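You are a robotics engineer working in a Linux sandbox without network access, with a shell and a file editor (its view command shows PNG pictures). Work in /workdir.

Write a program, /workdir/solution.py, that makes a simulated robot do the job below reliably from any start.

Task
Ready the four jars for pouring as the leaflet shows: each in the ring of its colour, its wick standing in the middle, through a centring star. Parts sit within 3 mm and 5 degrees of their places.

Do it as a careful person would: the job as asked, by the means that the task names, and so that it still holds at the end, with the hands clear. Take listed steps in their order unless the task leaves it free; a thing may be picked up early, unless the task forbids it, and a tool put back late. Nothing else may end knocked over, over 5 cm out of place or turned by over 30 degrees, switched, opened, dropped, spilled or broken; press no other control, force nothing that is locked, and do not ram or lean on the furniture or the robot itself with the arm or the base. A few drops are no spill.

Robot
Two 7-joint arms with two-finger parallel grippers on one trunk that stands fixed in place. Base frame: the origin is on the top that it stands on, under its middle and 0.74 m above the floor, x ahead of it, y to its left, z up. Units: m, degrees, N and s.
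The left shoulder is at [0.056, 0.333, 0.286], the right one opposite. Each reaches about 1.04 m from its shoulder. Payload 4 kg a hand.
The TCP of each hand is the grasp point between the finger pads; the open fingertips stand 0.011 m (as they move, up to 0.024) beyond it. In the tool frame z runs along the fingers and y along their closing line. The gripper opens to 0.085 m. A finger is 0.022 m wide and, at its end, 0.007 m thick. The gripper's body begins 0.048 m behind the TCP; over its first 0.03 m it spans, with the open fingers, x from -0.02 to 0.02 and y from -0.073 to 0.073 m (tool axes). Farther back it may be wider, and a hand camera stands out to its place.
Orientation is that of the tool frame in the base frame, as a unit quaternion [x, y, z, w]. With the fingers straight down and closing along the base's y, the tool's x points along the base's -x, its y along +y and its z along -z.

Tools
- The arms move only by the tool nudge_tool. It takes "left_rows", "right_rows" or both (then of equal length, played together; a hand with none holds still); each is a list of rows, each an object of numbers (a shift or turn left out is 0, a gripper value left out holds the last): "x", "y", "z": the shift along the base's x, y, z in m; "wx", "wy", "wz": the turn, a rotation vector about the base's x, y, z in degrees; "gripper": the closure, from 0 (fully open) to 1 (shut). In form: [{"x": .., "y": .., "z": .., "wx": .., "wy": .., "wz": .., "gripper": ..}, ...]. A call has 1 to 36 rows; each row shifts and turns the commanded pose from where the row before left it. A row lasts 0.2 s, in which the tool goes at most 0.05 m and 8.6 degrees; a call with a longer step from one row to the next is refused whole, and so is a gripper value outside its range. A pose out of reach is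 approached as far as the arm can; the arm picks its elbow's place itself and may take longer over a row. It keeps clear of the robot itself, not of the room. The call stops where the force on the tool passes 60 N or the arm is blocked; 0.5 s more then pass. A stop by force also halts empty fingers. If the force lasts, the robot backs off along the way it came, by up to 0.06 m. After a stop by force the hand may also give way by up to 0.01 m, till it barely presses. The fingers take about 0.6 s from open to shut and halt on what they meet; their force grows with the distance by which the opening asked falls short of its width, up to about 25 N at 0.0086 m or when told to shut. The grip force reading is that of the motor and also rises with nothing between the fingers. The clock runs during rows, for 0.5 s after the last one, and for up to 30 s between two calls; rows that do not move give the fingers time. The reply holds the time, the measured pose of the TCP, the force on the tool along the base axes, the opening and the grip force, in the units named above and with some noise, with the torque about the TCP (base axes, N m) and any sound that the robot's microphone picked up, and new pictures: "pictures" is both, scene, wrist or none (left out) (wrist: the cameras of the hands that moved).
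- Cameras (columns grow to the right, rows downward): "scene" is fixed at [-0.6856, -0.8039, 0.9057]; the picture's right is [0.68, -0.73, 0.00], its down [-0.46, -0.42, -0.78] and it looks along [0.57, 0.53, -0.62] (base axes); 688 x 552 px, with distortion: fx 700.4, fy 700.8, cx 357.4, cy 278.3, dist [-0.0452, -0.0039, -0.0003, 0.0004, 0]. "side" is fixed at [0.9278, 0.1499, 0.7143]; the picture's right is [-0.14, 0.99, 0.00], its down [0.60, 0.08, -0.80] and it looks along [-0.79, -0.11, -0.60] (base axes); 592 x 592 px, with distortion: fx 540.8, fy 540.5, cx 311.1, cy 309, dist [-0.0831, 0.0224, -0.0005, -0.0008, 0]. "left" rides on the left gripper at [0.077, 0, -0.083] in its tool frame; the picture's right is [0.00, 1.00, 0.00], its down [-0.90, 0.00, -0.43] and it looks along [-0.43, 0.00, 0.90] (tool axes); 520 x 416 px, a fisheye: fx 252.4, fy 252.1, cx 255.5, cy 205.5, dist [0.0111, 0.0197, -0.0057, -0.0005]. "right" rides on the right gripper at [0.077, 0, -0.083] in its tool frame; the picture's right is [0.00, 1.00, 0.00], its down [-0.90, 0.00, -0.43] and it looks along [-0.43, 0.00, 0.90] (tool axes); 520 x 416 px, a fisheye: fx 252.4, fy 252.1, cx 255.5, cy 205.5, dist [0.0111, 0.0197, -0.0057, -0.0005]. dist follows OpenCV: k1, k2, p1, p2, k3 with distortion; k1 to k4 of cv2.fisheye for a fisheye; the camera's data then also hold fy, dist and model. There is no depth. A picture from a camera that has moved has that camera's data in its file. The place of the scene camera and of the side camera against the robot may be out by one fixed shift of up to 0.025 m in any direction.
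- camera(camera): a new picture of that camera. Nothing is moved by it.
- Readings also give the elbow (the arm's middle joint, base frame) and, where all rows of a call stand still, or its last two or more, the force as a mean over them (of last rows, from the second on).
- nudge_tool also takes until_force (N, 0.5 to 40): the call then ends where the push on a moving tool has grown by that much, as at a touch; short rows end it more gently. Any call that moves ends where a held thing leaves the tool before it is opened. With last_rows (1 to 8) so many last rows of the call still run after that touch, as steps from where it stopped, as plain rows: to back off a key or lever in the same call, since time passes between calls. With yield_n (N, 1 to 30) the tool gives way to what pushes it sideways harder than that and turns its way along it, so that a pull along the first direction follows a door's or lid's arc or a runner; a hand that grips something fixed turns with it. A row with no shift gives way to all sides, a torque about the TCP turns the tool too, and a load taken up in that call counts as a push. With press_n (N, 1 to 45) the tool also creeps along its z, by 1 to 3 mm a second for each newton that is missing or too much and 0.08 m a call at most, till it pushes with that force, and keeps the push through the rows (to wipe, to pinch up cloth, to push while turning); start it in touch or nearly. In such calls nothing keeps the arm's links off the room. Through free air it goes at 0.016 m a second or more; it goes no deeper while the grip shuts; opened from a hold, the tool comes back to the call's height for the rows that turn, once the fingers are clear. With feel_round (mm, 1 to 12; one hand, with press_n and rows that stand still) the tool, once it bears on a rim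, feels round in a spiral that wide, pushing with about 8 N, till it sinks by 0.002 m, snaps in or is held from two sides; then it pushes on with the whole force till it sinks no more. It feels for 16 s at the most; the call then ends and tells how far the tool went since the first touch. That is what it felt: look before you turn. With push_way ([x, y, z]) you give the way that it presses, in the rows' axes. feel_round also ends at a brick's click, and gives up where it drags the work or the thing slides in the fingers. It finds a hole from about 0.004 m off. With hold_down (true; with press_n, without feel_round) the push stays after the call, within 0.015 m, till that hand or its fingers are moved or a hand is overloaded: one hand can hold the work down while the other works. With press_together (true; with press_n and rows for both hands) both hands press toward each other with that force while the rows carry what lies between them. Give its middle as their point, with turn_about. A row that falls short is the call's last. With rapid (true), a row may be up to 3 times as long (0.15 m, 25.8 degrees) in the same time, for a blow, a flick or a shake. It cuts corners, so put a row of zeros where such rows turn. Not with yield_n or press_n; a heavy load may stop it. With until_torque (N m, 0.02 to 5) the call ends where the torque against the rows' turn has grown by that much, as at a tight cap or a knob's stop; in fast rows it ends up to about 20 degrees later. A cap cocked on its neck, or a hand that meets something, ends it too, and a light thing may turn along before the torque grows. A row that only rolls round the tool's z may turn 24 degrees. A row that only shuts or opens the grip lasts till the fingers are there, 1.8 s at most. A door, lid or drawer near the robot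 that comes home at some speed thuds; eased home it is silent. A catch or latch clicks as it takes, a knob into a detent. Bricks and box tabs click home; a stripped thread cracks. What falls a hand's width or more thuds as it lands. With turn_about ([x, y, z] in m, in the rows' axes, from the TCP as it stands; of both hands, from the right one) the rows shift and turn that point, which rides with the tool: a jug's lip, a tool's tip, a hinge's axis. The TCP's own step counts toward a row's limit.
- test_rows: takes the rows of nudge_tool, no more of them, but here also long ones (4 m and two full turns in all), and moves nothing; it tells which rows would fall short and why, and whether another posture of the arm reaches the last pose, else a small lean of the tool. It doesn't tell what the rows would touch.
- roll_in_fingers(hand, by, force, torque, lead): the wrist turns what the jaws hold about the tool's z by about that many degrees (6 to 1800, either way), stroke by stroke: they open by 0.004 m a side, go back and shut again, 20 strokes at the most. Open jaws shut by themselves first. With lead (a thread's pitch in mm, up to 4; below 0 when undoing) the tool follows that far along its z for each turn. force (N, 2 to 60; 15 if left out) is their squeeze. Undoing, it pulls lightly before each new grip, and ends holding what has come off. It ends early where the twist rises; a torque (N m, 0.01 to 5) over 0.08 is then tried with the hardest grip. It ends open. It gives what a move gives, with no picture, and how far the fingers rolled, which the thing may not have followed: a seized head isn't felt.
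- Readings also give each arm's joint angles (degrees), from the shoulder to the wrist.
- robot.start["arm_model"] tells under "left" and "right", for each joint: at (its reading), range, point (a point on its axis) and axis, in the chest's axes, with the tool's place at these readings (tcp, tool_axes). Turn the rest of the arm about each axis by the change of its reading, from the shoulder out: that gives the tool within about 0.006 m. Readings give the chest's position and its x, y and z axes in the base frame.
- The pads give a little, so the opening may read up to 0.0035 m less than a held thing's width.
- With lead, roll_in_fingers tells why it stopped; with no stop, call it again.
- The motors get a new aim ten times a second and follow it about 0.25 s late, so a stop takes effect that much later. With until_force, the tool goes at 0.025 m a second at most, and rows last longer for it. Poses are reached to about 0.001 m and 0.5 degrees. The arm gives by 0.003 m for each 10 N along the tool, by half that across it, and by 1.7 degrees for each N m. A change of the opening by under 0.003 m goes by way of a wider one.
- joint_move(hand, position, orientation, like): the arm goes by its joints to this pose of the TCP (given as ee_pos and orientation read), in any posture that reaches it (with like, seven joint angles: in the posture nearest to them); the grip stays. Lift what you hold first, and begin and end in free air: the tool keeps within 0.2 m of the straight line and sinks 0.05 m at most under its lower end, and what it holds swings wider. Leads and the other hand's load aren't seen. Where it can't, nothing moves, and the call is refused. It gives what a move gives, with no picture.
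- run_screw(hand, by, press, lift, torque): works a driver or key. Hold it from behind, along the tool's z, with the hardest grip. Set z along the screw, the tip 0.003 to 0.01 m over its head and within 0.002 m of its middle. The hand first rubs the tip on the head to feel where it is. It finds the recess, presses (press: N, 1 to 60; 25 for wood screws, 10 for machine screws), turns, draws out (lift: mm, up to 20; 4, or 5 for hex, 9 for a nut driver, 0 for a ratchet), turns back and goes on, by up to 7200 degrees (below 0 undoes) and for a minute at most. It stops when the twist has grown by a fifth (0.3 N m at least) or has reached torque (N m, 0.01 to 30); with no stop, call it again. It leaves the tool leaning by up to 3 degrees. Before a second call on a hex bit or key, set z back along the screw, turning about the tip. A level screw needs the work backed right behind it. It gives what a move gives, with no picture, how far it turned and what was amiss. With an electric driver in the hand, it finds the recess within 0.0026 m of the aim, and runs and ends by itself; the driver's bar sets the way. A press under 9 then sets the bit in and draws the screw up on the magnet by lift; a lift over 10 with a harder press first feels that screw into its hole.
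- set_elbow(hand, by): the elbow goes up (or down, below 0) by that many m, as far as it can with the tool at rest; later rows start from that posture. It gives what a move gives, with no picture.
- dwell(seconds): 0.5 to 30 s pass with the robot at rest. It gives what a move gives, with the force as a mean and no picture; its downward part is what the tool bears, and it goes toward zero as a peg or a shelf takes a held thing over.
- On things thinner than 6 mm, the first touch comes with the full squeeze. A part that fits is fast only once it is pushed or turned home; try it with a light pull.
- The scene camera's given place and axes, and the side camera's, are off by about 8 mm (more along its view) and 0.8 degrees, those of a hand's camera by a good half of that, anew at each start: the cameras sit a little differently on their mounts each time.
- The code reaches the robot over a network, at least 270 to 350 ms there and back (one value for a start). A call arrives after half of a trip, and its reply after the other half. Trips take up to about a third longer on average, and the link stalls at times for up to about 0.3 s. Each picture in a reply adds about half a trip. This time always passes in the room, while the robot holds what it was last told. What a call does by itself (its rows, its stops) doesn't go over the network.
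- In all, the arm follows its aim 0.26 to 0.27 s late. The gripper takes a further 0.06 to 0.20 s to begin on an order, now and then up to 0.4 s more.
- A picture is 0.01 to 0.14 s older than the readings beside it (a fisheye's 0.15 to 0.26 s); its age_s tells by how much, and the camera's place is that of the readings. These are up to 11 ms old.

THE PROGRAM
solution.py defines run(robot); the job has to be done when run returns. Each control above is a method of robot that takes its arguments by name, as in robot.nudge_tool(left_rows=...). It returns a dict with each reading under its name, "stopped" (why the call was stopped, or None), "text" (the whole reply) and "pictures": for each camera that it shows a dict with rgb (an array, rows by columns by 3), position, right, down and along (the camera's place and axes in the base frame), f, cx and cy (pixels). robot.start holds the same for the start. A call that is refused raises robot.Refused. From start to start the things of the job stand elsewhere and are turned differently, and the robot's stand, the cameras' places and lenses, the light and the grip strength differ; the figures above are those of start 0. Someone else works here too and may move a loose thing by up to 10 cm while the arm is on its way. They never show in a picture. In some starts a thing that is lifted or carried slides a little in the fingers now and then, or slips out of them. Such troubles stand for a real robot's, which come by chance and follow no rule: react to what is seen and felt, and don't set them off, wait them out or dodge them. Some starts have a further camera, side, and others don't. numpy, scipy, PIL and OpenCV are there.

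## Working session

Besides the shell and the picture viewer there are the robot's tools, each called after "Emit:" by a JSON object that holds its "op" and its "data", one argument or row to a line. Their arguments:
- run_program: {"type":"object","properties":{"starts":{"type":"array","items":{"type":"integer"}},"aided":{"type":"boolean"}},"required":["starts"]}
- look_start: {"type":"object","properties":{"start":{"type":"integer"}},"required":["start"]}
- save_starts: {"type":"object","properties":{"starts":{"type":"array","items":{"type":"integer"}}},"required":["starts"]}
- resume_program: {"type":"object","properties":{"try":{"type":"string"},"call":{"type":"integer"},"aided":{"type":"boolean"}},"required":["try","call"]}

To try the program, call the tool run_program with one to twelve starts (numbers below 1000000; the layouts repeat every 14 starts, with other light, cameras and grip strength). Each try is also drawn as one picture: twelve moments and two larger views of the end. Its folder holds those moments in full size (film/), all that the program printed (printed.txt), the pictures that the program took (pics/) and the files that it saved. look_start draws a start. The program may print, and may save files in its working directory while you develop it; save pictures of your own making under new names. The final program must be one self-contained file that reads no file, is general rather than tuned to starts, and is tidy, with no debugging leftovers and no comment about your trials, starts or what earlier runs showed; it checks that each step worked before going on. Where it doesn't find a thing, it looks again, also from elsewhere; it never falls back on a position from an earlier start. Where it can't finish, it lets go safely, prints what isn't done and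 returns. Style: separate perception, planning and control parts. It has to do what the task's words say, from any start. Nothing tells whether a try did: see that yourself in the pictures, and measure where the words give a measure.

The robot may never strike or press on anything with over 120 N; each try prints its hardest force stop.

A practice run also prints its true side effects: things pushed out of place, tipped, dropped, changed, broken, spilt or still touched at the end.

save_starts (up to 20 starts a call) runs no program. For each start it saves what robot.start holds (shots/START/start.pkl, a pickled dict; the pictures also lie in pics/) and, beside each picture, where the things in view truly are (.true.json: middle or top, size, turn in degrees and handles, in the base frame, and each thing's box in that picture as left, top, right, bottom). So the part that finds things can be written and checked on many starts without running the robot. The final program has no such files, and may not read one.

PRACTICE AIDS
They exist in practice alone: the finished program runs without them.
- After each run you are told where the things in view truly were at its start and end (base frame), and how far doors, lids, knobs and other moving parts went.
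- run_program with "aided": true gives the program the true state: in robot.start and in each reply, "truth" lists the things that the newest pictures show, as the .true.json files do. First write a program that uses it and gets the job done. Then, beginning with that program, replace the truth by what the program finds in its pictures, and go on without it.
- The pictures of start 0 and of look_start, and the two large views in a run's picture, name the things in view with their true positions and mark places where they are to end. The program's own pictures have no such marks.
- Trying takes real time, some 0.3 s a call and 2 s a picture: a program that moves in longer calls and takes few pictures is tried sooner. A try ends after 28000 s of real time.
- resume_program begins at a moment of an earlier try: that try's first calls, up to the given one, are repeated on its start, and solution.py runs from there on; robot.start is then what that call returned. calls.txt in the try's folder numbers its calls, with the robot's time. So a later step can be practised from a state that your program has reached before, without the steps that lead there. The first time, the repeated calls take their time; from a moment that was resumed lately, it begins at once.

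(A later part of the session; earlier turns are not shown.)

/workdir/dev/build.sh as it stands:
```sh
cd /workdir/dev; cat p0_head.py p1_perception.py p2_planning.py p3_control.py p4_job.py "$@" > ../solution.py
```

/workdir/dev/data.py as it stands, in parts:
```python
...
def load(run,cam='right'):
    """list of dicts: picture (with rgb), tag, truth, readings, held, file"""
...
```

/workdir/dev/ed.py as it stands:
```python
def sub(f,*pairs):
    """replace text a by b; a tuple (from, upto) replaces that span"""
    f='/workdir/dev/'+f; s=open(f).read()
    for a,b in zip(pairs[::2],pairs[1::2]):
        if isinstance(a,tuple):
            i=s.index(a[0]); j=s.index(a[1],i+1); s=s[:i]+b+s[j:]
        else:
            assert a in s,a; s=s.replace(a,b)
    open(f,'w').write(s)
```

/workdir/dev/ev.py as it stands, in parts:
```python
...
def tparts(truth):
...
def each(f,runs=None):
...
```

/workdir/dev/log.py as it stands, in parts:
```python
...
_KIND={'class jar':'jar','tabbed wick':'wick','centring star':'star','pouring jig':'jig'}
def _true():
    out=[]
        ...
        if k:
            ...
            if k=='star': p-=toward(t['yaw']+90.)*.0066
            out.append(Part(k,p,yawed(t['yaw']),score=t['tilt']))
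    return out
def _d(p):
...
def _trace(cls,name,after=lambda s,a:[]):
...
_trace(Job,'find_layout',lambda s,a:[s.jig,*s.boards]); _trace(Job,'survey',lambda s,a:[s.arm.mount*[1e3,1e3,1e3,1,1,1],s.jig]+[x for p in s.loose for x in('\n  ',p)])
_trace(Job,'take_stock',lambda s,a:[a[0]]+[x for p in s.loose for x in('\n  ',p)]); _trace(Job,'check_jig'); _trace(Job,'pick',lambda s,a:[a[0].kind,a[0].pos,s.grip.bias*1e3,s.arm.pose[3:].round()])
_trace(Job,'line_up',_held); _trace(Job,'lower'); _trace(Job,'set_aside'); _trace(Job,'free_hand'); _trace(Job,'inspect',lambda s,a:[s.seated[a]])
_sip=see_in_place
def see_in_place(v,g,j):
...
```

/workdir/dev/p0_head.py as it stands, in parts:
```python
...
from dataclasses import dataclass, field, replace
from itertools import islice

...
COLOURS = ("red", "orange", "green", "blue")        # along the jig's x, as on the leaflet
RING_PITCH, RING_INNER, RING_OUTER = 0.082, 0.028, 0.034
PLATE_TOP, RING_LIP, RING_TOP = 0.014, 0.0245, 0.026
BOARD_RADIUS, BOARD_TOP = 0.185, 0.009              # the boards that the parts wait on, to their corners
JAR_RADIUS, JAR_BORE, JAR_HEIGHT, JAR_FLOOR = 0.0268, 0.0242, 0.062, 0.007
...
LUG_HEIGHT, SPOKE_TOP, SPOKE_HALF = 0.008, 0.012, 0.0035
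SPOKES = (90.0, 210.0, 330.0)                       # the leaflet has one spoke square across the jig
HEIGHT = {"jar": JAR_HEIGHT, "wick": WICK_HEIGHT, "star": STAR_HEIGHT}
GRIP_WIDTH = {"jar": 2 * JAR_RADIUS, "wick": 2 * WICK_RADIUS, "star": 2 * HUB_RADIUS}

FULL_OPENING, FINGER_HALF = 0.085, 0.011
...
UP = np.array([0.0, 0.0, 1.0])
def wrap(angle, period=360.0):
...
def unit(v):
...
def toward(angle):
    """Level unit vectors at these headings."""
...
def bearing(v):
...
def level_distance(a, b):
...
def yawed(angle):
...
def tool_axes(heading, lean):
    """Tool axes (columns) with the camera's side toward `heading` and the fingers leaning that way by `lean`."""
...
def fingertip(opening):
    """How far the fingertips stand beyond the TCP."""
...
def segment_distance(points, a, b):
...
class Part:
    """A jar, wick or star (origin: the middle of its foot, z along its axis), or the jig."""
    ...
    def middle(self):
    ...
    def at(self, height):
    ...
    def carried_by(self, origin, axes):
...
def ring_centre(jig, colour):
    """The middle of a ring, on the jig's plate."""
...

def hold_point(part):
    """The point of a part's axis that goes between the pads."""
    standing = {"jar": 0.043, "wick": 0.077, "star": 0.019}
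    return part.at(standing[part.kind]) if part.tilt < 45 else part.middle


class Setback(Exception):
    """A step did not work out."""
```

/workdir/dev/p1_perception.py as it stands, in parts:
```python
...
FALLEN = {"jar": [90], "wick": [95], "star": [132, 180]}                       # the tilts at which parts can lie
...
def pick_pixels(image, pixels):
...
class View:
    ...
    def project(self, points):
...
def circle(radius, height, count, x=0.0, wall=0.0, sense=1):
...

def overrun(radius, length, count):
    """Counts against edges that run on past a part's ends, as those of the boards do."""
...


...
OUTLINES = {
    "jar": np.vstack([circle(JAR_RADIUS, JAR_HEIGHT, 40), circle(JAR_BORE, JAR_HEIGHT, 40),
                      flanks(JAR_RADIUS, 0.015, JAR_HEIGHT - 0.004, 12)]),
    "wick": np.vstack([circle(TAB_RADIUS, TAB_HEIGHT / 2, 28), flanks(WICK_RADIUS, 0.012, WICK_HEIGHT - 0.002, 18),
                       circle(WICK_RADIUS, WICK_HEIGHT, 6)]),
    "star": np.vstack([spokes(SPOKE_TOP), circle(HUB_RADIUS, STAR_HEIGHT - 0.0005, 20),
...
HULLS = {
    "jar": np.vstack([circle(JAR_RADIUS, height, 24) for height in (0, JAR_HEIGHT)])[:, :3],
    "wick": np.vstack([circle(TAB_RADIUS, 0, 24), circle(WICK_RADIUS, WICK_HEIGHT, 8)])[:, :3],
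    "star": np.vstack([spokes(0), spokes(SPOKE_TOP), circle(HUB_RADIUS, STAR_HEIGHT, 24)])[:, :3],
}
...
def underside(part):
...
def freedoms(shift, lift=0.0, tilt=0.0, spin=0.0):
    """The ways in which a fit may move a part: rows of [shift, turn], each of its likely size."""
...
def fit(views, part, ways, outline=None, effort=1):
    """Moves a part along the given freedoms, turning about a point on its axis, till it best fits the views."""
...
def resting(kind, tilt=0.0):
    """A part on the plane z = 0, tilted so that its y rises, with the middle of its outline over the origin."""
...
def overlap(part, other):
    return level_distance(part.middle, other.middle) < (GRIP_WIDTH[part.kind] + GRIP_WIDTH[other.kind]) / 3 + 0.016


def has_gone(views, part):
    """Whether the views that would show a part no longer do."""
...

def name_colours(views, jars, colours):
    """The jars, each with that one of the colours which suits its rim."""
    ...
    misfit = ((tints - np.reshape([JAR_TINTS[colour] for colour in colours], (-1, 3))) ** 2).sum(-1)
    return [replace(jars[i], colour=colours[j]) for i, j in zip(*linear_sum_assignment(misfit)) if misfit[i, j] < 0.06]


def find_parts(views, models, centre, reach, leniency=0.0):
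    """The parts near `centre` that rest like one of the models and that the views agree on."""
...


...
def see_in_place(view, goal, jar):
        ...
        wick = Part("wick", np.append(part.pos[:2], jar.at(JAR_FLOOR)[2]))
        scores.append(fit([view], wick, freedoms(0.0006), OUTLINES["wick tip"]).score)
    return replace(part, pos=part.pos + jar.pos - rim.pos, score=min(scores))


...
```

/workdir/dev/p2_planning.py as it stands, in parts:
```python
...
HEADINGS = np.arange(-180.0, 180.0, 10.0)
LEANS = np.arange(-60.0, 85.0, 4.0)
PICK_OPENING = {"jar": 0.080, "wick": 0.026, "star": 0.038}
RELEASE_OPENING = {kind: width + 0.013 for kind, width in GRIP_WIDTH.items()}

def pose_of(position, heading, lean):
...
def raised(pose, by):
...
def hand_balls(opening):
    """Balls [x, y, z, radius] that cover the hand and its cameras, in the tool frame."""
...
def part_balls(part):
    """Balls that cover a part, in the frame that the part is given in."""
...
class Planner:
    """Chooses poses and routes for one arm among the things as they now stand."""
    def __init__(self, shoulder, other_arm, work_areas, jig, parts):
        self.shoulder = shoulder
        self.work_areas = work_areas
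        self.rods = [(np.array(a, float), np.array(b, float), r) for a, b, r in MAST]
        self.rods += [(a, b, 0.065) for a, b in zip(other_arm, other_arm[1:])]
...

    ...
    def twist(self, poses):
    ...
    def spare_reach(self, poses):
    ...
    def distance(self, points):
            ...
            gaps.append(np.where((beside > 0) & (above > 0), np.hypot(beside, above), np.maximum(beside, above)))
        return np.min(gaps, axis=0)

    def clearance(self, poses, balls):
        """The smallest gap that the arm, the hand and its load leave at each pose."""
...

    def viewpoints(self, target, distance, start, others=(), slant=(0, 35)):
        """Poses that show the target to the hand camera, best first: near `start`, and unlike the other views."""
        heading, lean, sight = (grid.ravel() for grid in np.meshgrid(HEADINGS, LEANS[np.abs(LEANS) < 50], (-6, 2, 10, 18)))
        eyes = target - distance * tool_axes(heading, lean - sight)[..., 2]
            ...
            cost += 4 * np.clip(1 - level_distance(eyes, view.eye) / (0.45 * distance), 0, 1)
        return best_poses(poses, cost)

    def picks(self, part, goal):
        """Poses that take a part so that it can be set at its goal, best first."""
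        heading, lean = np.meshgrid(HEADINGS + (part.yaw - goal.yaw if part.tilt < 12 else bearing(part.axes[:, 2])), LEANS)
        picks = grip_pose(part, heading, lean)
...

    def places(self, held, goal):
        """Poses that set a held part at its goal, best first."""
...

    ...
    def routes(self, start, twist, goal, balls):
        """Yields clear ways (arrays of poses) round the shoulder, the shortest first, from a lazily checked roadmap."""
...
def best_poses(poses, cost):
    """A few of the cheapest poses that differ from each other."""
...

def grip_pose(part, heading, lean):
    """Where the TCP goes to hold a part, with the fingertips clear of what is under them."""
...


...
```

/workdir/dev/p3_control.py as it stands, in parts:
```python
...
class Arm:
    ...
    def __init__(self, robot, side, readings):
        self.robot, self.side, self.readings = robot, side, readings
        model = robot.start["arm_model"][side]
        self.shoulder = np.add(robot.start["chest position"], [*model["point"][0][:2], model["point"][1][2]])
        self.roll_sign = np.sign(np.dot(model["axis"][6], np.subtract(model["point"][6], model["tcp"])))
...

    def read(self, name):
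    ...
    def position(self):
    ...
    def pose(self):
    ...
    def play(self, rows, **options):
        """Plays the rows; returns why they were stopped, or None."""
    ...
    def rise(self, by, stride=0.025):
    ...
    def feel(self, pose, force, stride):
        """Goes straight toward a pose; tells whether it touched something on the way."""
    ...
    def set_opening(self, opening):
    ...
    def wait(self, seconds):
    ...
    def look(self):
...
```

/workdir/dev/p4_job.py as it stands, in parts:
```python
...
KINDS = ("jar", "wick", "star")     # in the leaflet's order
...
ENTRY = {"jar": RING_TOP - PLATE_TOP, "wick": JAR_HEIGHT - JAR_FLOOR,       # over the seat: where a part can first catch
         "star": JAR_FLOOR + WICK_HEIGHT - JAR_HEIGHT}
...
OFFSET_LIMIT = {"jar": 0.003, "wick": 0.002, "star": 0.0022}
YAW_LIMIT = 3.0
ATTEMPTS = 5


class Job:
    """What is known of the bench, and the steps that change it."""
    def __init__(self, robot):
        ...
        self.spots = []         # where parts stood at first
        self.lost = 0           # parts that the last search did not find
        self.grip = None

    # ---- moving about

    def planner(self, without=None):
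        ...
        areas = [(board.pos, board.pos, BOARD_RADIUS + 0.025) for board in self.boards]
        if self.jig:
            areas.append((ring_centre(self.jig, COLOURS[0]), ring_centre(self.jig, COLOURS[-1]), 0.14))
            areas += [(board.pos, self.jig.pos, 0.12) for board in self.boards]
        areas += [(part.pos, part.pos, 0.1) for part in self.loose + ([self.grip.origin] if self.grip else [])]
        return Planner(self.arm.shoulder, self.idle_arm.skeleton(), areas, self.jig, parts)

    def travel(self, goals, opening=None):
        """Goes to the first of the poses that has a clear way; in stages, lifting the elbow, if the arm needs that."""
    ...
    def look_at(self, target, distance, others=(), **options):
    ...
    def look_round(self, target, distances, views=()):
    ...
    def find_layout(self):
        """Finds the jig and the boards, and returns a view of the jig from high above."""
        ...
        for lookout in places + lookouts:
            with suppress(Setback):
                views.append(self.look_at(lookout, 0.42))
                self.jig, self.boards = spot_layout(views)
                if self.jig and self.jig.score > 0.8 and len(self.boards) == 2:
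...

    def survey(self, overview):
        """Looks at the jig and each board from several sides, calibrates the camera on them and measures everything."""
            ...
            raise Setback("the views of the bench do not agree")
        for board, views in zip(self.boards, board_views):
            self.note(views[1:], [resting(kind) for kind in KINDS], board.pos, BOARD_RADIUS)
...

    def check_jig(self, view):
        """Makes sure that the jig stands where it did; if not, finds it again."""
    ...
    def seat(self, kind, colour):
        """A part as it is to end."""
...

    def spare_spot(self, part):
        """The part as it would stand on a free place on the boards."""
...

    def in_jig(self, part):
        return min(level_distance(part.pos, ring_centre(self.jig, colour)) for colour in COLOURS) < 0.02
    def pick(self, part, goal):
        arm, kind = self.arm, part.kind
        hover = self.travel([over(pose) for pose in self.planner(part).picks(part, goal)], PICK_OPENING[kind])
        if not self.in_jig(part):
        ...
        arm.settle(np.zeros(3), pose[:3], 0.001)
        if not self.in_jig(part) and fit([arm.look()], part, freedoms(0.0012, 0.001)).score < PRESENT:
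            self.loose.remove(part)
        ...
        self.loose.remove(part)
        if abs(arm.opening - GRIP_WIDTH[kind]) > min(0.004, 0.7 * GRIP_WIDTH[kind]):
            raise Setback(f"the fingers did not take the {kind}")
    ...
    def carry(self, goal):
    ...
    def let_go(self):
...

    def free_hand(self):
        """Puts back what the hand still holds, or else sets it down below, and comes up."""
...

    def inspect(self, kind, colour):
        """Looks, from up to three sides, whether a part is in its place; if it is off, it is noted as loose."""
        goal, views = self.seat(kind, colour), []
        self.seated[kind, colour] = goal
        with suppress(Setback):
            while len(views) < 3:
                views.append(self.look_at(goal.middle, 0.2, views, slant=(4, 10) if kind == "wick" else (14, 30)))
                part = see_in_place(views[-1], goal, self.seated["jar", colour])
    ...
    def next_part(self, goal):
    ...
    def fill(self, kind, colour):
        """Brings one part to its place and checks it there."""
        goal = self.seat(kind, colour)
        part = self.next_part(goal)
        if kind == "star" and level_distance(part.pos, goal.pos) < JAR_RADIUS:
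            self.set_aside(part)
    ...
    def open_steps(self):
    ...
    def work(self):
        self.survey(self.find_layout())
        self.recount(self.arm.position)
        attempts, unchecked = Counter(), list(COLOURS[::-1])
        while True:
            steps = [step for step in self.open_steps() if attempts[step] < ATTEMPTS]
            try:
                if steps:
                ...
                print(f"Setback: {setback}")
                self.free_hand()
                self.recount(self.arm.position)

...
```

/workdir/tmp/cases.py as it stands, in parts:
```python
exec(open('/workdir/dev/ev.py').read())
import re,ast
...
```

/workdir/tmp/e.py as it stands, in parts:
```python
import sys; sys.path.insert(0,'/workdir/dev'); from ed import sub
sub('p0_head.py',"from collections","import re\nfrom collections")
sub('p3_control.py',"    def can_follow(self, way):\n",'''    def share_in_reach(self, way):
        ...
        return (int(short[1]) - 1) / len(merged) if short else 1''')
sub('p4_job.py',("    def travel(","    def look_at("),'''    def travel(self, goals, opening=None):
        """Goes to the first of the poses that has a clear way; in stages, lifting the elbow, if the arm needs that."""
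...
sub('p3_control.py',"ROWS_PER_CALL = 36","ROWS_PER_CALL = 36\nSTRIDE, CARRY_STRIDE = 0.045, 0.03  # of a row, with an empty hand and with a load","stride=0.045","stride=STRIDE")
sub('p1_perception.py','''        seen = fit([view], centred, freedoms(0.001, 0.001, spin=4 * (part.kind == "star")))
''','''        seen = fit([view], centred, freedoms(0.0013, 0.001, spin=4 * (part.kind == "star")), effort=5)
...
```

```bash
cd /workdir && python3 -c "
import json,glob
for t in json.load(open(sorted(glob.glob('shots/1000/pics/*scene.true.json')+glob.glob('shots/1000/*scene.true.json'))[0])):
    if 'jig' in t['name']: print(t)
"; cd dev && python3 - <<'E'
from ed import sub
sub('p0_head.py',
('def hold_point','class Setback'),
'''def hold_point(part):
    """The point that goes between the pads: on the part's axis, or on the first spoke of a fallen star."""
    if part.fallen:
        return part.pos + part.axes @ {"jar": (0, 0.005, 0.031), "wick": (0, 0, 0.03), "star": (0, 0.026, 0.008)}[part.kind]
    return part.at({"jar": 0.043, "wick": 0.077, "star": 0.019}[part.kind])


def grip_width(part):
    return 2 * SPOKE_HALF if part.kind == "star" and part.fallen else WIDTH[part.kind]


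''',
'GRIP_WIDTH = {','WIDTH = {',
'PLATE_TOP, RING_LIP, RING_TOP = 0.014, 0.0245, 0.026','PLATE_HALF, PLATE_TOP, RING_LIP, RING_TOP = (0.17, 0.044), 0.014, 0.0245, 0.026',
'from itertools import islice','from itertools import islice, product')
sub('p1_perception.py','GRIP_WIDTH[','WIDTH[',
'''def name_colours(views, jars, colours):''','''def name_colours(views, jars, colours, limit=np.inf):''',
'if misfit[i, j] < 0.06]','if misfit[i, j] < limit]',
'''def find_parts(''','''def rim_darkness(views, jar):
    """How much darker the rim is than the opening inside it, in the view that faces the jar's mouth best."""
    view = max(views, key=lambda view: unit(view.eye - jar.middle) @ jar.axes[:, 2])
    radii = (JAR_BORE - 0.005, (JAR_BORE + JAR_RADIUS) / 2)
    points = jar.pos + np.array([circle(radius, JAR_HEIGHT, 60)[:, :3] for radius in radii]) @ jar.axes.T
    inside, rim = pick_pixels(view.shades, view.project(points))[..., 0]
    return np.median(inside - rim)


def right_way_round(views, jar):
    """A lying jar with its mouth at the end that shows a rim."""
    reverse = replace(jar, pos=jar.at(JAR_HEIGHT), axes=jar.axes * [-1, 1, -1])
    return max((jar, reverse), key=lambda option: rim_darkness(views, option))


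def find_parts(''')
sub('p2_planning.py',
'for kind, width in GRIP_WIDTH.items()','for kind, width in WIDTH.items()',
'''        self.shoulder = shoulder
        self.work_areas = work_areas
''','''        self.shoulder, self.work_areas, self.jig = shoulder, work_areas, jig
''',
'''        return np.min(gaps, axis=0)

    def clearance''','''        if self.jig:
            beyond = np.abs((points - self.jig.pos) @ self.jig.axes) - [*PLATE_HALF, PLATE_TOP]
            gaps.append(np.linalg.norm(np.maximum(beyond, 0), axis=-1))
        return np.min(gaps, axis=0)

    def clearance''',
('    def viewpoints','        heading, lean, sight'),
'''    def viewpoints(self, target, distance, start, others=(), slant=(0, 35), sides=()):
        """Poses that show the target to the hand camera, best first: near `start`, unlike the other views, from one of the sides."""
''',
'''        return best_poses(poses, cost)

    def picks''','''        if len(sides):
            cost += (wrap(np.subtract.outer(sides, bearing(eyes - target))) ** 2).min(0) / 20 ** 2
        return best_poses(poses, cost)

    def picks''',
('        heading, lean = np.meshgrid(HEADINGS + (part','    def places'),
'''        up = part.axes @ goal.axes[2]
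        heading, lean = np.meshgrid(HEADINGS + part.yaw - (0 if part.fallen else goal.yaw), LEANS)
        picks = grip_pose(part, heading, lean)
        cost = self.cost(picks, PICK_OPENING[part.kind], (0, 0.05, 0.1), slack=0.003 * (part.tilt > 1))
        askew = np.abs(toward(heading + 90) @ up)
        cost += np.where(askew < 0.2, 15 * askew, np.inf)
        if part.fallen:
            cost[np.abs(wrap(heading + 90 - part.yaw, 90 if part.kind == "jar" else 180)) > 5] = np.inf
        places = grip_pose(goal, *np.meshgrid(HEADINGS, LEANS))
        place_cost, place_twist = self.cost(places, RELEASE_OPENING[part.kind], (0, 0.05, 0.1)), self.twist(places)
        pitch = np.degrees(np.arctan2(toward(heading) @ up, up[2]))
        row = np.round((lean + pitch - LEANS[0]) / (LEANS[1] - LEANS[0])).astype(int)
        cost[(row < 0) | (row >= len(LEANS))] = np.inf
        row = row.clip(0, len(LEANS) - 1)
        onward = place_cost[row] + np.abs(place_twist[row] - self.twist(picks)[..., None]) / 200
        onward[np.abs(wrap(HEADINGS - heading[..., None] + part.yaw - goal.yaw, symmetry(goal))) > 5] = np.inf
        return best_poses(picks.reshape(-1, 5), (cost + onward.min(-1)).ravel())

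    def righting(self, part, spots):
        """A part's axes for picking it and its goal on one of the spots: upright, or a step on the way there."""
        steps = RIGHTING[part.kind] if part.fallen else [0]
        rolls = part.axes @ yawed(np.array([0.0, 120.0, 240.0] if part.tilt > 150 else [0.0]))
        for number, spot, yaw in product(range(len(steps)), spots, range(0, 360, 60)):
            goal, after = (resting(part.kind, steps[i]).carried_by(spot, yawed(yaw)) for i in (number, number - 1))
            if yaw < symmetry(goal) and -20 < part.tilt - goal.tilt < 115 and (not goal.fallen or self.picks(goal, after)):
                for axes in rolls:
                    if self.picks(replace(part, axes=axes), goal):
                        return axes, goal
        raise Setback(f"the {part.kind} cannot be gripped where it lies")

''',
('def grip_pose','def over'),
'''def symmetry(part):
    """The least turn about the vertical that makes no difference to a part."""
    return 360 if part.tilt > 1 else 120 if part.kind == "star" else 1


def grip_pose(part, heading, lean):
    """Where the TCP goes to hold a part, with the fingertips clear of what is under them."""
    along = tool_axes(heading, lean)[..., 2]
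    by_ends = np.abs(toward(heading + 90) @ part.axes[:, 2]) > 0.9
    depth = np.where(by_ends, 0.0, {"jar": 0.016, "wick": 0.015, "star": 0.007}[part.kind])
    tips = hold_point(part) + along * depth[..., None]
    floor = part.at(SPOKE_TOP)[2] if part.kind == "star" and not part.fallen else underside(part)
    lacking = np.maximum(0, floor + 0.002 + FINGER_HALF * np.hypot(along[..., 0], along[..., 1]) - tips[..., 2])
    back = fingertip(grip_width(part)) + lacking / np.maximum(-along[..., 2], 0.5)
    return pose_of(tips - along * back[..., None], heading, lean)


def place_pose(held, goal, heading):
    """The pose, near a heading, at which a part (given in the tool frame) rests at its goal."""
    up = held.axes @ goal.axes[2]
    lean = np.degrees(np.arctan2(up[0], -up[2]))
    heading = heading + wrap(goal.yaw - bearing(tool_axes(heading, lean) @ held.axes[:, 0]), symmetry(goal))
    return pose_of(goal.pos - tool_axes(heading, lean) @ held.pos, heading, lean)


''',
'''RELEASE_OPENING = {''','''RIGHTING = {"jar": [0, 90], "wick": [0, 95], "star": [42, 130, 180]}    # tilts; from 42 a star tips onto its feet
RELEASE_OPENING = {''')
sub('p4_job.py',
'''        self.lost = 0           # parts that the last search did not find
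''','''        self.lost = 0           # parts that the last search did not find
        self.searches = 0       # for such parts
        self.doubtful = set()   # jars whose wicks a falling part may have hit
''',
('''        for board, views in zip(self.boards, board_views):''','    def check_jig'),
'''        for (board, views), kind in product(zip(self.boards, board_views), KINDS[::-1]):
            found = self.newcomers(find_parts(views[1:], [resting(kind)], board.pos, BOARD_RADIUS))
            found = [part for part in found if part.tilt < 1][:self.missing(kind)]
            self.loose += name_colours(views[1:], found, self.missing_colours(), 0.06) if kind == "jar" else found
        self.spots = [part.pos for part in self.loose]

    def known(self, kind):
        return [part for part in [*self.loose, *self.seated.values()] if part.kind == kind]

    def missing(self, kind):
        return len(COLOURS) - len(self.known(kind))

    def missing_colours(self):
        return [colour for colour in COLOURS if colour not in [jar.colour for jar in self.known("jar")]]

    def newcomers(self, parts):
        return [part for part in parts if not any(overlap(part, other) for other in self.known(part.kind) + self.loose)]

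    def examine(self, guess, views):
        """Looks closely, from two sides, at what may be a missing part, and notes it if it is one."""
        for side in bearing(guess.axes[:, 2]) + np.array([[-30, 30], [150, 210]]):
            views = views + [self.look_at(guess.middle, 0.22, views[2:], slant=(30, 45), sides=side) if guess.fallen
                             else self.look_at(guess.middle, 0.22, views[2:])]
        models = [resting(guess.kind, tilt) for tilt in [0] + FALLEN[guess.kind]]
        centre = np.append(guess.middle[:2], underside(guess))
        for part in self.newcomers(find_parts(views, models, centre, 0.015))[:1]:
            if part.kind == "jar":
                part, = name_colours(views, [right_way_round(views, part) if part.fallen else part], self.missing_colours())
            self.loose.append(part)

    def take_stock(self, centre, distance, reach):
        """Forgets the loose parts that are gone from round a place, and looks for the missing ones there."""
        centre = centre * [1, 1, 0] + UP * BOARD_TOP
        views = self.look_round(centre, (distance, distance))
        self.loose = [part for part in self.loose if not has_gone(views, part)]
        for fallen, kind in product((False, True), KINDS[::-1]):
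            if self.missing(kind):
                models = [resting(kind, tilt) for tilt in (FALLEN[kind] if fallen else [0])]
                for guess in self.newcomers(find_parts(views, models, centre, reach))[:self.missing(kind) + 2]:
                    if self.missing(kind):
                        with suppress(Setback):
                            self.examine(guess, views)

    def all_known(self):
        return sum(map(self.missing, KINDS)) <= self.lost

    def recount(self, place, shift=0.0):
        """Looks round a place, then over the boards and the jig and into the jars, till every part is known."""
        stations = sorted((thing.pos for thing in [self.jig, *self.boards]), key=lambda pos: level_distance(pos, place))
        for centre, distance, reach in [(place, 0.28, 0.22)] + [(pos + shift, 0.33, 0.29) for pos in stations]:
            if not self.all_known():
                with suppress(Setback):
                    self.take_stock(centre, distance, reach)
        for kind, colour in self.open_steps():
            if kind == "wick" and self.missing(kind) and not self.all_known():
                with suppress(Setback):
                    self.inspect(kind, colour)
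        self.lost = sum(map(self.missing, KINDS))

''',
('    def spare_spot','    def in_jig'),
'''    def spare_spots(self, part):
        """Free places on the boards for a part, the best first."""
        def room(spot):
            return min([segment_distance(spot, other.pos, other.at(HEIGHT[other.kind]))
                        for other in self.loose if other is not part] + [0.12])

        spots = [spot for spot in self.spots if room(spot) > 0.04 + WIDTH[part.kind] / 2]
        return sorted(spots, key=lambda spot: 0.05 * level_distance(spot, part.pos) - room(spot))[:5]

    def held(self):
        """The held part where it now is."""
        part = self.grip.part
        if self.arm.opening < 0.4 * grip_width(self.grip.origin):
            self.doubtful = set(COLOURS)
            raise Setback(f"the {part.kind} is no longer in the fingers")
        return part.carried_by(self.arm.position, self.arm.axes)

''',
'''        if not self.in_jig(part) and fit([arm.look()]''','''        if not (self.in_jig(part) or part.fallen) and fit([arm.look()]''',
'''        if abs(arm.opening - GRIP_WIDTH[kind]) > min(0.004, 0.7 * GRIP_WIDTH[kind]):''',
'''        if not -min(0.004, 0.7 * grip_width(part)) < arm.opening - grip_width(part) < (0.012 if part.fallen else 0.004):''',
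('    def free_hand','    def inspect'),
'''    def put_down(self):
        """Lowers the held part till it touches whatever is under it, and lets go."""
        self.arm.feel(raised(self.arm.pose, -underside(self.held()) - 0.005), 3, 0.004)
        self.let_go()

    def free_hand(self):
        """Puts back what the hand still holds, or else sets it down below, and comes up."""
        self.arm.wait(1)
        if self.grip:
            origin = self.grip.origin
            goals = [replace(resting(origin.kind), pos=spot) for spot in self.spare_spots(origin)]
            for goal in goals + [origin] if self.in_jig(origin) else [origin] + goals:
                with suppress(Setback):
                    self.held()
                    self.carry(goal)
                    break
            with suppress(Setback):
                return self.put_down()
        self.let_go()

    def set_aside(self, part):
        """Moves a part to a free place on a board and stands it up there, in as many steps as that takes."""
        kind = part.kind
        for _ in RIGHTING[kind]:
            part.axes, goal = self.planner(part).righting(part, self.spare_spots(part))
            self.pick(part, goal)
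            self.carry(goal)
            self.put_down()
            self.recount(goal.pos)
            part = next((part for part in self.loose
                         if part.kind == kind and part.fallen and level_distance(part.pos, goal.pos) < 0.06), None)
            if not part:
                return

''',
'''                views.append(self.look_at(goal.middle, 0.2, views, slant=(4, 10) if kind == "wick" else (14, 30)))''',
'''                views.append(self.look_at(goal.middle, 0.2, views, slant=INSPECTION_SLANT[kind],
                                          sides=np.add(SPOKES, goal.yaw) if kind == "star" else ()))''',
'''YAW_LIMIT = 3.0
''','''YAW_LIMIT = 3.0
INSPECTION_SLANT = {"jar": (14, 30), "wick": (4, 10), "star": (27, 40)}     # to see the tab, or the wick over the hub
''',
'''                self.lost = 0
                self.recount(self.arm.position)''','''                self.lost, self.searches = 0, self.searches + 1
                self.recount(self.arm.position, 0.17 * toward(100.0 * self.searches))''',
'''        goal = self.seat(kind, colour)
        part = self.next_part(goal)
''','''        if kind == "star" and colour in self.doubtful:
            self.inspect("wick", colour)
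        goal = self.seat(kind, colour)
        part = self.next_part(goal)
''',
'''        goal, views = self.seat(kind, colour), []
''','''        goal, views = self.seat(kind, colour), []
        self.doubtful.discard(colour)
''',
'''        self.survey(self.find_layout())
''','''        try:
            self.survey(self.find_layout())
        except Setback as setback:
            print(f"Setback: {setback}")
            self.survey(self.find_layout())
''',
'''                self.free_hand()
                self.recount(self.arm.position)''','''                with suppress(Setback):
                    self.free_hand()
                self.recount(self.arm.position)''',
'ATTEMPTS = 5','ATTEMPTS = 7')
sub('p1_perception.py','fit([view], wick, freedoms(0.0006), OUTLINES["wick tip"])','fit([view], wick, freedoms(0.0008), OUTLINES["wick tip"])')
E
grep -n "GRIP_WIDTH\|spare_spot\b" *.py | head; cat fake.py | head -40
```

```text
aided_job.py:48:        if a.opening<GRIP_WIDTH[e.kind]*.3: raise Setback('lost')
fake.py:26:                        s.held=min([t for t in s.st['truth'] if t['name'] in S.KIND],key=lambda t:np.linalg.norm(np.array([*t['centre'][:2],t['foot_top_z'][1]])-p)); w=S.GRIP_WIDTH[S.KIND[s.held['name']]]
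# kinematic fake robot for dry runs of the planner
import sys,pickle,json,numpy as np,os,time
from scipy.spatial.transform import Rotation as Rot
sys.path.insert(0,'/workdir')
import solution as S
class Fake:
    class Refused(Exception): pass
    def __init__(s,i):
        s.start=pickle.load(open(f'/workdir/shots/{i}/start.pkl','rb')); T={}
        for c in s.start['pictures']:
            for t in json.load(open(f'/workdir/shots/{i}/pics/000_{c}.true.json'))['things']: T[tuple(t['centre'])]=t
        s.start['truth']=list(T.values()); s.st=dict(s.start); s.st['pictures']={'right':{},'scene':{}}; s.held=None
    def nudge_tool(s,**kw):
        for h in ('left','right'):
            for r in kw.get(h+'_rows',[]):
                d=np.array([r.get(k,0) for k in S.ROW_KEYS]); assert np.linalg.norm(d[:3])<=.05 and np.linalg.norm(d[3:])<=8.6,d
                p=np.array(s.st[h+'_ee_pos']); Q=Rot.from_rotvec(d[3:],degrees=True)
                if s.held:
                    c=np.array(s.held['centre']); n=p+d[:3]+Q.apply(c-p); s.held['centre']=list(n); s.held['foot_top_z']=list(np.array(s.held['foot_top_z'])+n[2]-c[2]); s.held['yaw']+=d[5]
                s.st[h+'_ee_pos']=p+d[:3]; s.st[h+'_orientation']=(Q*Rot.from_quat(s.st[h+'_orientation'])).as_quat(); s.st['clock']+=.2
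                if 'gripper' in r:
                    w=.085*(1-r['gripper'])
                    if s.held: s.held['foot_top_z'][0]+=.006
                    s.held=None
                    if w==0:
                        s.held=min([t for t in s.st['truth'] if t['name'] in S.KIND],key=lambda t:np.linalg.norm(np.array([*t['centre'][:2],t['foot_top_z'][1]])-p)); w=S.GRIP_WIDTH[S.KIND[s.held['name']]]
                    s.st[h+'_grip_width']=w
        s.st['clock']=round(s.st['clock']+.9,1); return dict(s.st)
    def test_rows(s,**kw): return dict(s.st)
    camera=set_elbow=dwell=test_rows
os.chdir('/workdir/tmp')
for i in map(int,sys.argv[1:]): print('=====',i); S.run(Fake(i))Traceback (most recent call last):
  File "<string>", line 4, in <module>
    if 'jig' in t['name']: print(t)
                ~^^^^^^^^
TypeError: string indices must be integers, not 'str'
```

```bash
cd /workdir && cat > tmp/g1.py <<'E'
exec(open('/workdir/dev/ev.py').read()); exec(open('/workdir/dev/p2_planning.py').read())
import json
def world(i):
    st=pickle.load(open(f'/workdir/shots/{i}/start.pkl','rb')); T={}
    for c in st['pictures']:
        for t in json.load(open(f'/workdir/shots/{i}/pics/000_{c}.true.json'))['things']: T[tuple(t['centre'])]=t
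    P=tparts(T.values()); m=st['arm_model']['right']
    sh=np.add(st['chest position'],[*m['point'][0][:2],m['point'][1][2]])
    return P,sh,T
def f(i):
    P,sh,T=world(i); rnd=np.random.default_rng(i)
    try:
        jig=[p for p in P if p.kind=='jig'][0]
        B=[np.mean([p.pos for p in P if p.kind in k],0) for k in (('jar',),('wick','star'))]; assert np.isfinite(B[0]).all()
    except Exception as e: return f'{i} skip'
    areas=[(b,b,BOARD_RADIUS+.025) for b in B]+[(ring_centre(jig,'red'),ring_centre(jig,'blue'),.14)]+[(b,jig.pos,.12) for b in B]
    out=f'{i%14}:'; t0=time.time()
    for kind,tilt in (('jar',90),('wick',95),('star',132),('star',180)):
        out+=f' {kind}{tilt} '
        others=[p for p in P if p.kind in KINDS[KINDS.index(kind):]]+([Part('jar',ring_centre(jig,c)) for c in COLOURS] if kind!='jar' else [])+([Part('wick',ring_centre(jig,c)+UP*.007) for c in COLOURS] if kind=='star' else [])
        src=[p for p in others if p.kind==kind][0]; others.remove(src)
        n=0
        while n<6:
            a=src.pos+(ring_centre(jig,COLOURS[rnd.integers(4)])-src.pos)*rnd.uniform(0,1)+rnd.normal(0,.04,3); a[2]=0
            part=resting(kind,tilt).carried_by(a,yawed(rnd.uniform(0,360)))
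            pl=Planner(sh,[],areas+[(a,a,.1)],jig,others)
            if pl.distance(part.pos+HULLS[kind]@part.axes.T).min()<.001: continue
            n+=1
            spots=sorted([p.pos for p in P if p.kind!='jig' and p not in others],key=lambda s:-min([level_distance(s,o.pos) for o in others]))[:5]
            try: out+={0:'+',42:'+',130:'+' if tilt>150 else 'r'}.get(round(pl.righting(part,spots)[1].tilt),'r')
            except Setback: out+='-'
    return out+f' {time.time()-t0:.0f}s'
KINDS=('jar','wick','star')
print([t for t in world(1000)[2].values() if 'jig' in t['name']])
for s in each(f,list(range(1000,1014))): print(s)
E
python3 tmp/g1.py 2>&1 | tail -20
```

```text
Still running in the background as job /tmp/bash_jobs.1000/146ed0a381bb (pid 3541).
```

```bash
cat /tmp/bash_jobs.1000/146ed0a381bb/stdout
```

```text
[{'name': 'pouring jig', 'centre': [0.058, -0.133, 0.014], 'size': [0.33, 0.09, 0.027], 'yaw': 56.0, 'tilt': 0, 'foot_top_z': [0.0, 0.027], 'box': [191, 299, 349, 384]}]
6: jar90 +rrrr+ wick95 +r+++r star132 +rr+++ star180 ++++++ 38s
7: jar90 +++++r wick95 r-r-rr star132 rr-+rr star180 ++++++ 149s
8: jar90 +++r++ wick95 +-rr++ star132 +++rr+ star180 ++++++ 104s
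9: jar90 +r++++ wick95 r+-r+- star132 +rrrr+ star180 ++++++ 149s
10: jar90 ++++++ wick95 r++-+- star132 -rrr+r star180 ++++++ 138s
11: jar90 +r+++r wick95 -++r-+ star132 ++++++ star180 ++++++ 45s
12: jar90 +rr+++ wick95 +-r+rr star132 +r++rr star180 ++++++ 104s
13: jar90 -++rrr wick95 -rr+r+ star132 rr+r++ star180 ++++++ 64s
0: jar90 rrr+rr wick95 +rrrr+ star132 ++r++r star180 ++++++ 38s
1: jar90 rr++rr wick95 +-+++r star132 r+++++ star180 ++++++ 35s
2: jar90 rrrrr+ wick95 r+rrr+ star132 rr++rr star180 +++r++ 78s
3: jar90 rrrr+r wick95 r-+-rr star132 +-++-+ star180 -+++++ 133s
4: jar90 +rr+rr wick95 rr--r- star132 rr++rr star180 -+++++ 148s
5: jar90 r+++++ wick95 r-rr-+ star132 r++rr+ star180 ++++++ 144s
```

```bash
cd /workdir && sed -i 's/(0.17, 0.044), 0.014/(0.165, 0.045), 0.014/' dev/p0_head.py && python3 - <<'E'
s=open('tmp/g1.py').read()
s=s.replace("(('jar',90),('wick',95),('star',132),('star',180))","(('wick',95),)").replace("n<6","n<8")
s=s.replace("except Setback: out+='-'","""except Setback:
                h,l=np.meshgrid([part.yaw-90,part.yaw+90],LEANS); G=grip_pose(part,h,l); gap=pl.clearance(G,hand_balls(.026)); sp=pl.spare_reach(G); c=pl.cost(G,.026,(0,.05,.1),.003)
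                out+=f' [d{level_distance(a,sh):.2f} gap{gap.max():.3f} sp{sp.max():.3f} n{np.isfinite(c).sum()}]'""").replace("[:5]\n","[:4]+[a]\n").replace("print([t for","#")
open('tmp/g2.py','w').write(s)
E
timeout 570 python3 tmp/g2.py
```

```text
6: wick95 r++r+r++ 8s
7: wick95  [d0.61 gap-0.001 sp0.212 n0]r [d0.56 gap-0.009 sp0.219 n0]r+r [d0.56 gap0.001 sp0.145 n0]r 56s
8: wick95  [d0.52 gap0.000 sp0.214 n0]+r++ [d0.60 gap-0.017 sp0.216 n0]+r 47s
9: wick95 r++rrrr+ 46s
10: wick95 r+rr++ [d0.61 gap-0.002 sp0.219 n0]+ 23s
11: wick95 +r [d0.38 gap-0.001 sp0.218 n0] [d0.13 gap0.003 sp0.215 n0]r [d0.37 gap-0.003 sp0.212 n0]r [d0.31 gap-0.003 sp0.219 n0] 74s
12: wick95 r+rr+r++ 31s
13: wick95 rr+++r [d0.19 gap0.042 sp0.189 n0]r 27s
0: wick95 ++++ [d0.47 gap0.000 sp0.216 n0]+rr 22s
1: wick95 +r [d0.18 gap0.005 sp0.216 n0]++ [d0.13 gap0.011 sp0.216 n0]+r 40s
2: wick95 +++++r+r 6s
3: wick95 +r [d0.16 gap0.011 sp0.219 n0]+++ [d0.24 gap-0.005 sp0.216 n0]r 38s
4: wick95  [d0.13 gap0.015 sp0.188 n0] [d0.27 gap-0.008 sp0.215 n0]r [d0.40 gap-0.001 sp0.218 n0] [d0.13 gap0.017 sp0.217 n0]rr+ 71s
5: wick95 ++r+rrr [d0.62 gap-0.000 sp0.089 n0] 49s
```

```bash
cd /workdir/dev && python3 - <<'E'
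from ed import sub
sub('p2_planning.py',
'PICK_OPENING = {"jar": 0.080, "wick": 0.026, "star": 0.038}\n','',
'PICK_OPENING[part.kind]','pick_opening(part)',
'def symmetry(part)','''def pick_opening(part):
    return grip_width(part) + {"jar": 0.026, "wick": 0.011 if part.fallen else 0.023, "star": 0.02}[part.kind]


def symmetry(part)''')
sub('p4_job.py','PICK_OPENING[kind]','pick_opening(part)',
'''        """Free places on the boards for a part, the best first."""''','''        """Free places on the boards for a part, the best first, and its own place if it lies flat there."""''',
'''        return sorted(spots, key=lambda spot: 0.05 * level_distance(spot, part.pos) - room(spot))[:5]
''','''        spots.sort(key=lambda spot: 0.05 * level_distance(spot, part.pos) - room(spot))
        lies_flat = round(part.tilt, 1) in FALLEN[part.kind] and underside(part) < PLATE_TOP - 0.002
        return spots[:4] + [np.append(part.middle[:2], underside(part))] * bool(lies_flat)
''')
sub('log.py',
"out.append(Part(k,p,yawed(t['yaw']),score=t['tilt']))","out.append(Part(k,p,yawed(t['yaw']),score=t['tilt'])); out[-1].c=np.array(t['centre'])",
"""    if T:
""","""    if T and p.tilt>20:
        t=min(T,key=lambda t:np.linalg.norm(t.c-p.middle))
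        if np.linalg.norm(t.c-p.middle)<.06: s+=f' merr{((p.middle-t.c)*1e3).round(1)} tt{t.score} y{p.yaw:.0f}'
    elif T:
""",
"_trace(Job,'take_stock',lambda s,a:[a[0]]+[x for p in s.loose for x in('\\n  ',p)]);","_trace(Job,'take_stock',lambda s,a:[a[0],str([s.missing(k) for k in KINDS])]); _trace(Job,'examine',lambda s,a:[a[0],'->',s.loose[-1] if s.loose and overlap(s.loose[-1],a[0]) else 'no']); _trace(Job,'put_down');",
"_sip=see_in_place","""_rd=rim_darkness
def rim_darkness(v,j):
    r=_rd(v,j); print('    rim',round(j.yaw),round(float(r),3),round(max(unit(w.eye-j.middle)@j.axes[:,2] for w in v),2)); return r
_rt=Planner.righting
def _righting(s,p,sp):
    r=_rt(s,p,sp); print('    righting',_d(p),'to',r[1].pos.round(3),round(r[1].tilt),round(r[1].yaw)); return r
Planner.righting=_righting
_sip=see_in_place""")
E
cat > x_slip.py <<'E'
# practice only: induced drops
_carry=Job.carry; _N=Counter()
def _c(j,goal):
    import inspect
    a=j.arm; kind=goal.kind
    if inspect.stack()[1].function=='fill':
        seed=int(abs(j.robot.start['left_ee_pos'][0])*1e4); _N[kind]+=1
        rnd=np.random.default_rng([seed,KINDS.index(kind)]); when=rnd.choice([1,2,3,4],1+(kind=='wick'),replace=False)
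        if _N[kind] in when:
            rnd=np.random.default_rng([seed,_N[kind]]); pl=j.planner(); G=None
            if kind!='wick':
                o=j.grip.origin.pos; spot=o+(goal.pos-o)*rnd.uniform(.3,.6); spot[2]=.07 if kind=='jar' else .12
                P=pose_of(spot,*[g.ravel() for g in np.meshgrid(HEADINGS,[a.pose[4]+62,a.pose[4]-62])])
                G=best_poses(P,pl.cost(P,.08,(0,.05)))
                try: j.travel(G); a.set_opening(.075)
                except Setback: G=None
            if not G:
                g=raised(pl.places(j.grip.part,goal)[0],ENTRY[kind]+.025+.04*(kind=='jar'))
                way=next(pl.routes(a.pose,a.twist,g,np.vstack([hand_balls(.06),part_balls(j.grip.part)])))
                rows=a.rows(way,.03); rows=rows[:int(rnd.uniform(.35,1)*len(rows))+2]; rows[-3]['gripper']=1-RELEASE_OPENING[kind]/.085
                a.play(rows)
            if a.position[2]<.11: a.rise(.05)
            a.set_opening(0); a.wait(1); a.look()
            print('DROP',kind,a.position.round(3),[(t['centre'],t['tilt']) for t in _R.truth if _KIND.get(t['name'])==kind and not any(np.linalg.norm(np.array(t['centre'])-p.middle)<.012 for p in j.known(kind))])
            raise Setback('induced')
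    return _carry(j,goal)
Job.carry=_c
E
sh build.sh log.py x_slip.py; cd ..; python3 -c "import solution"
```

```text
(no output)
```

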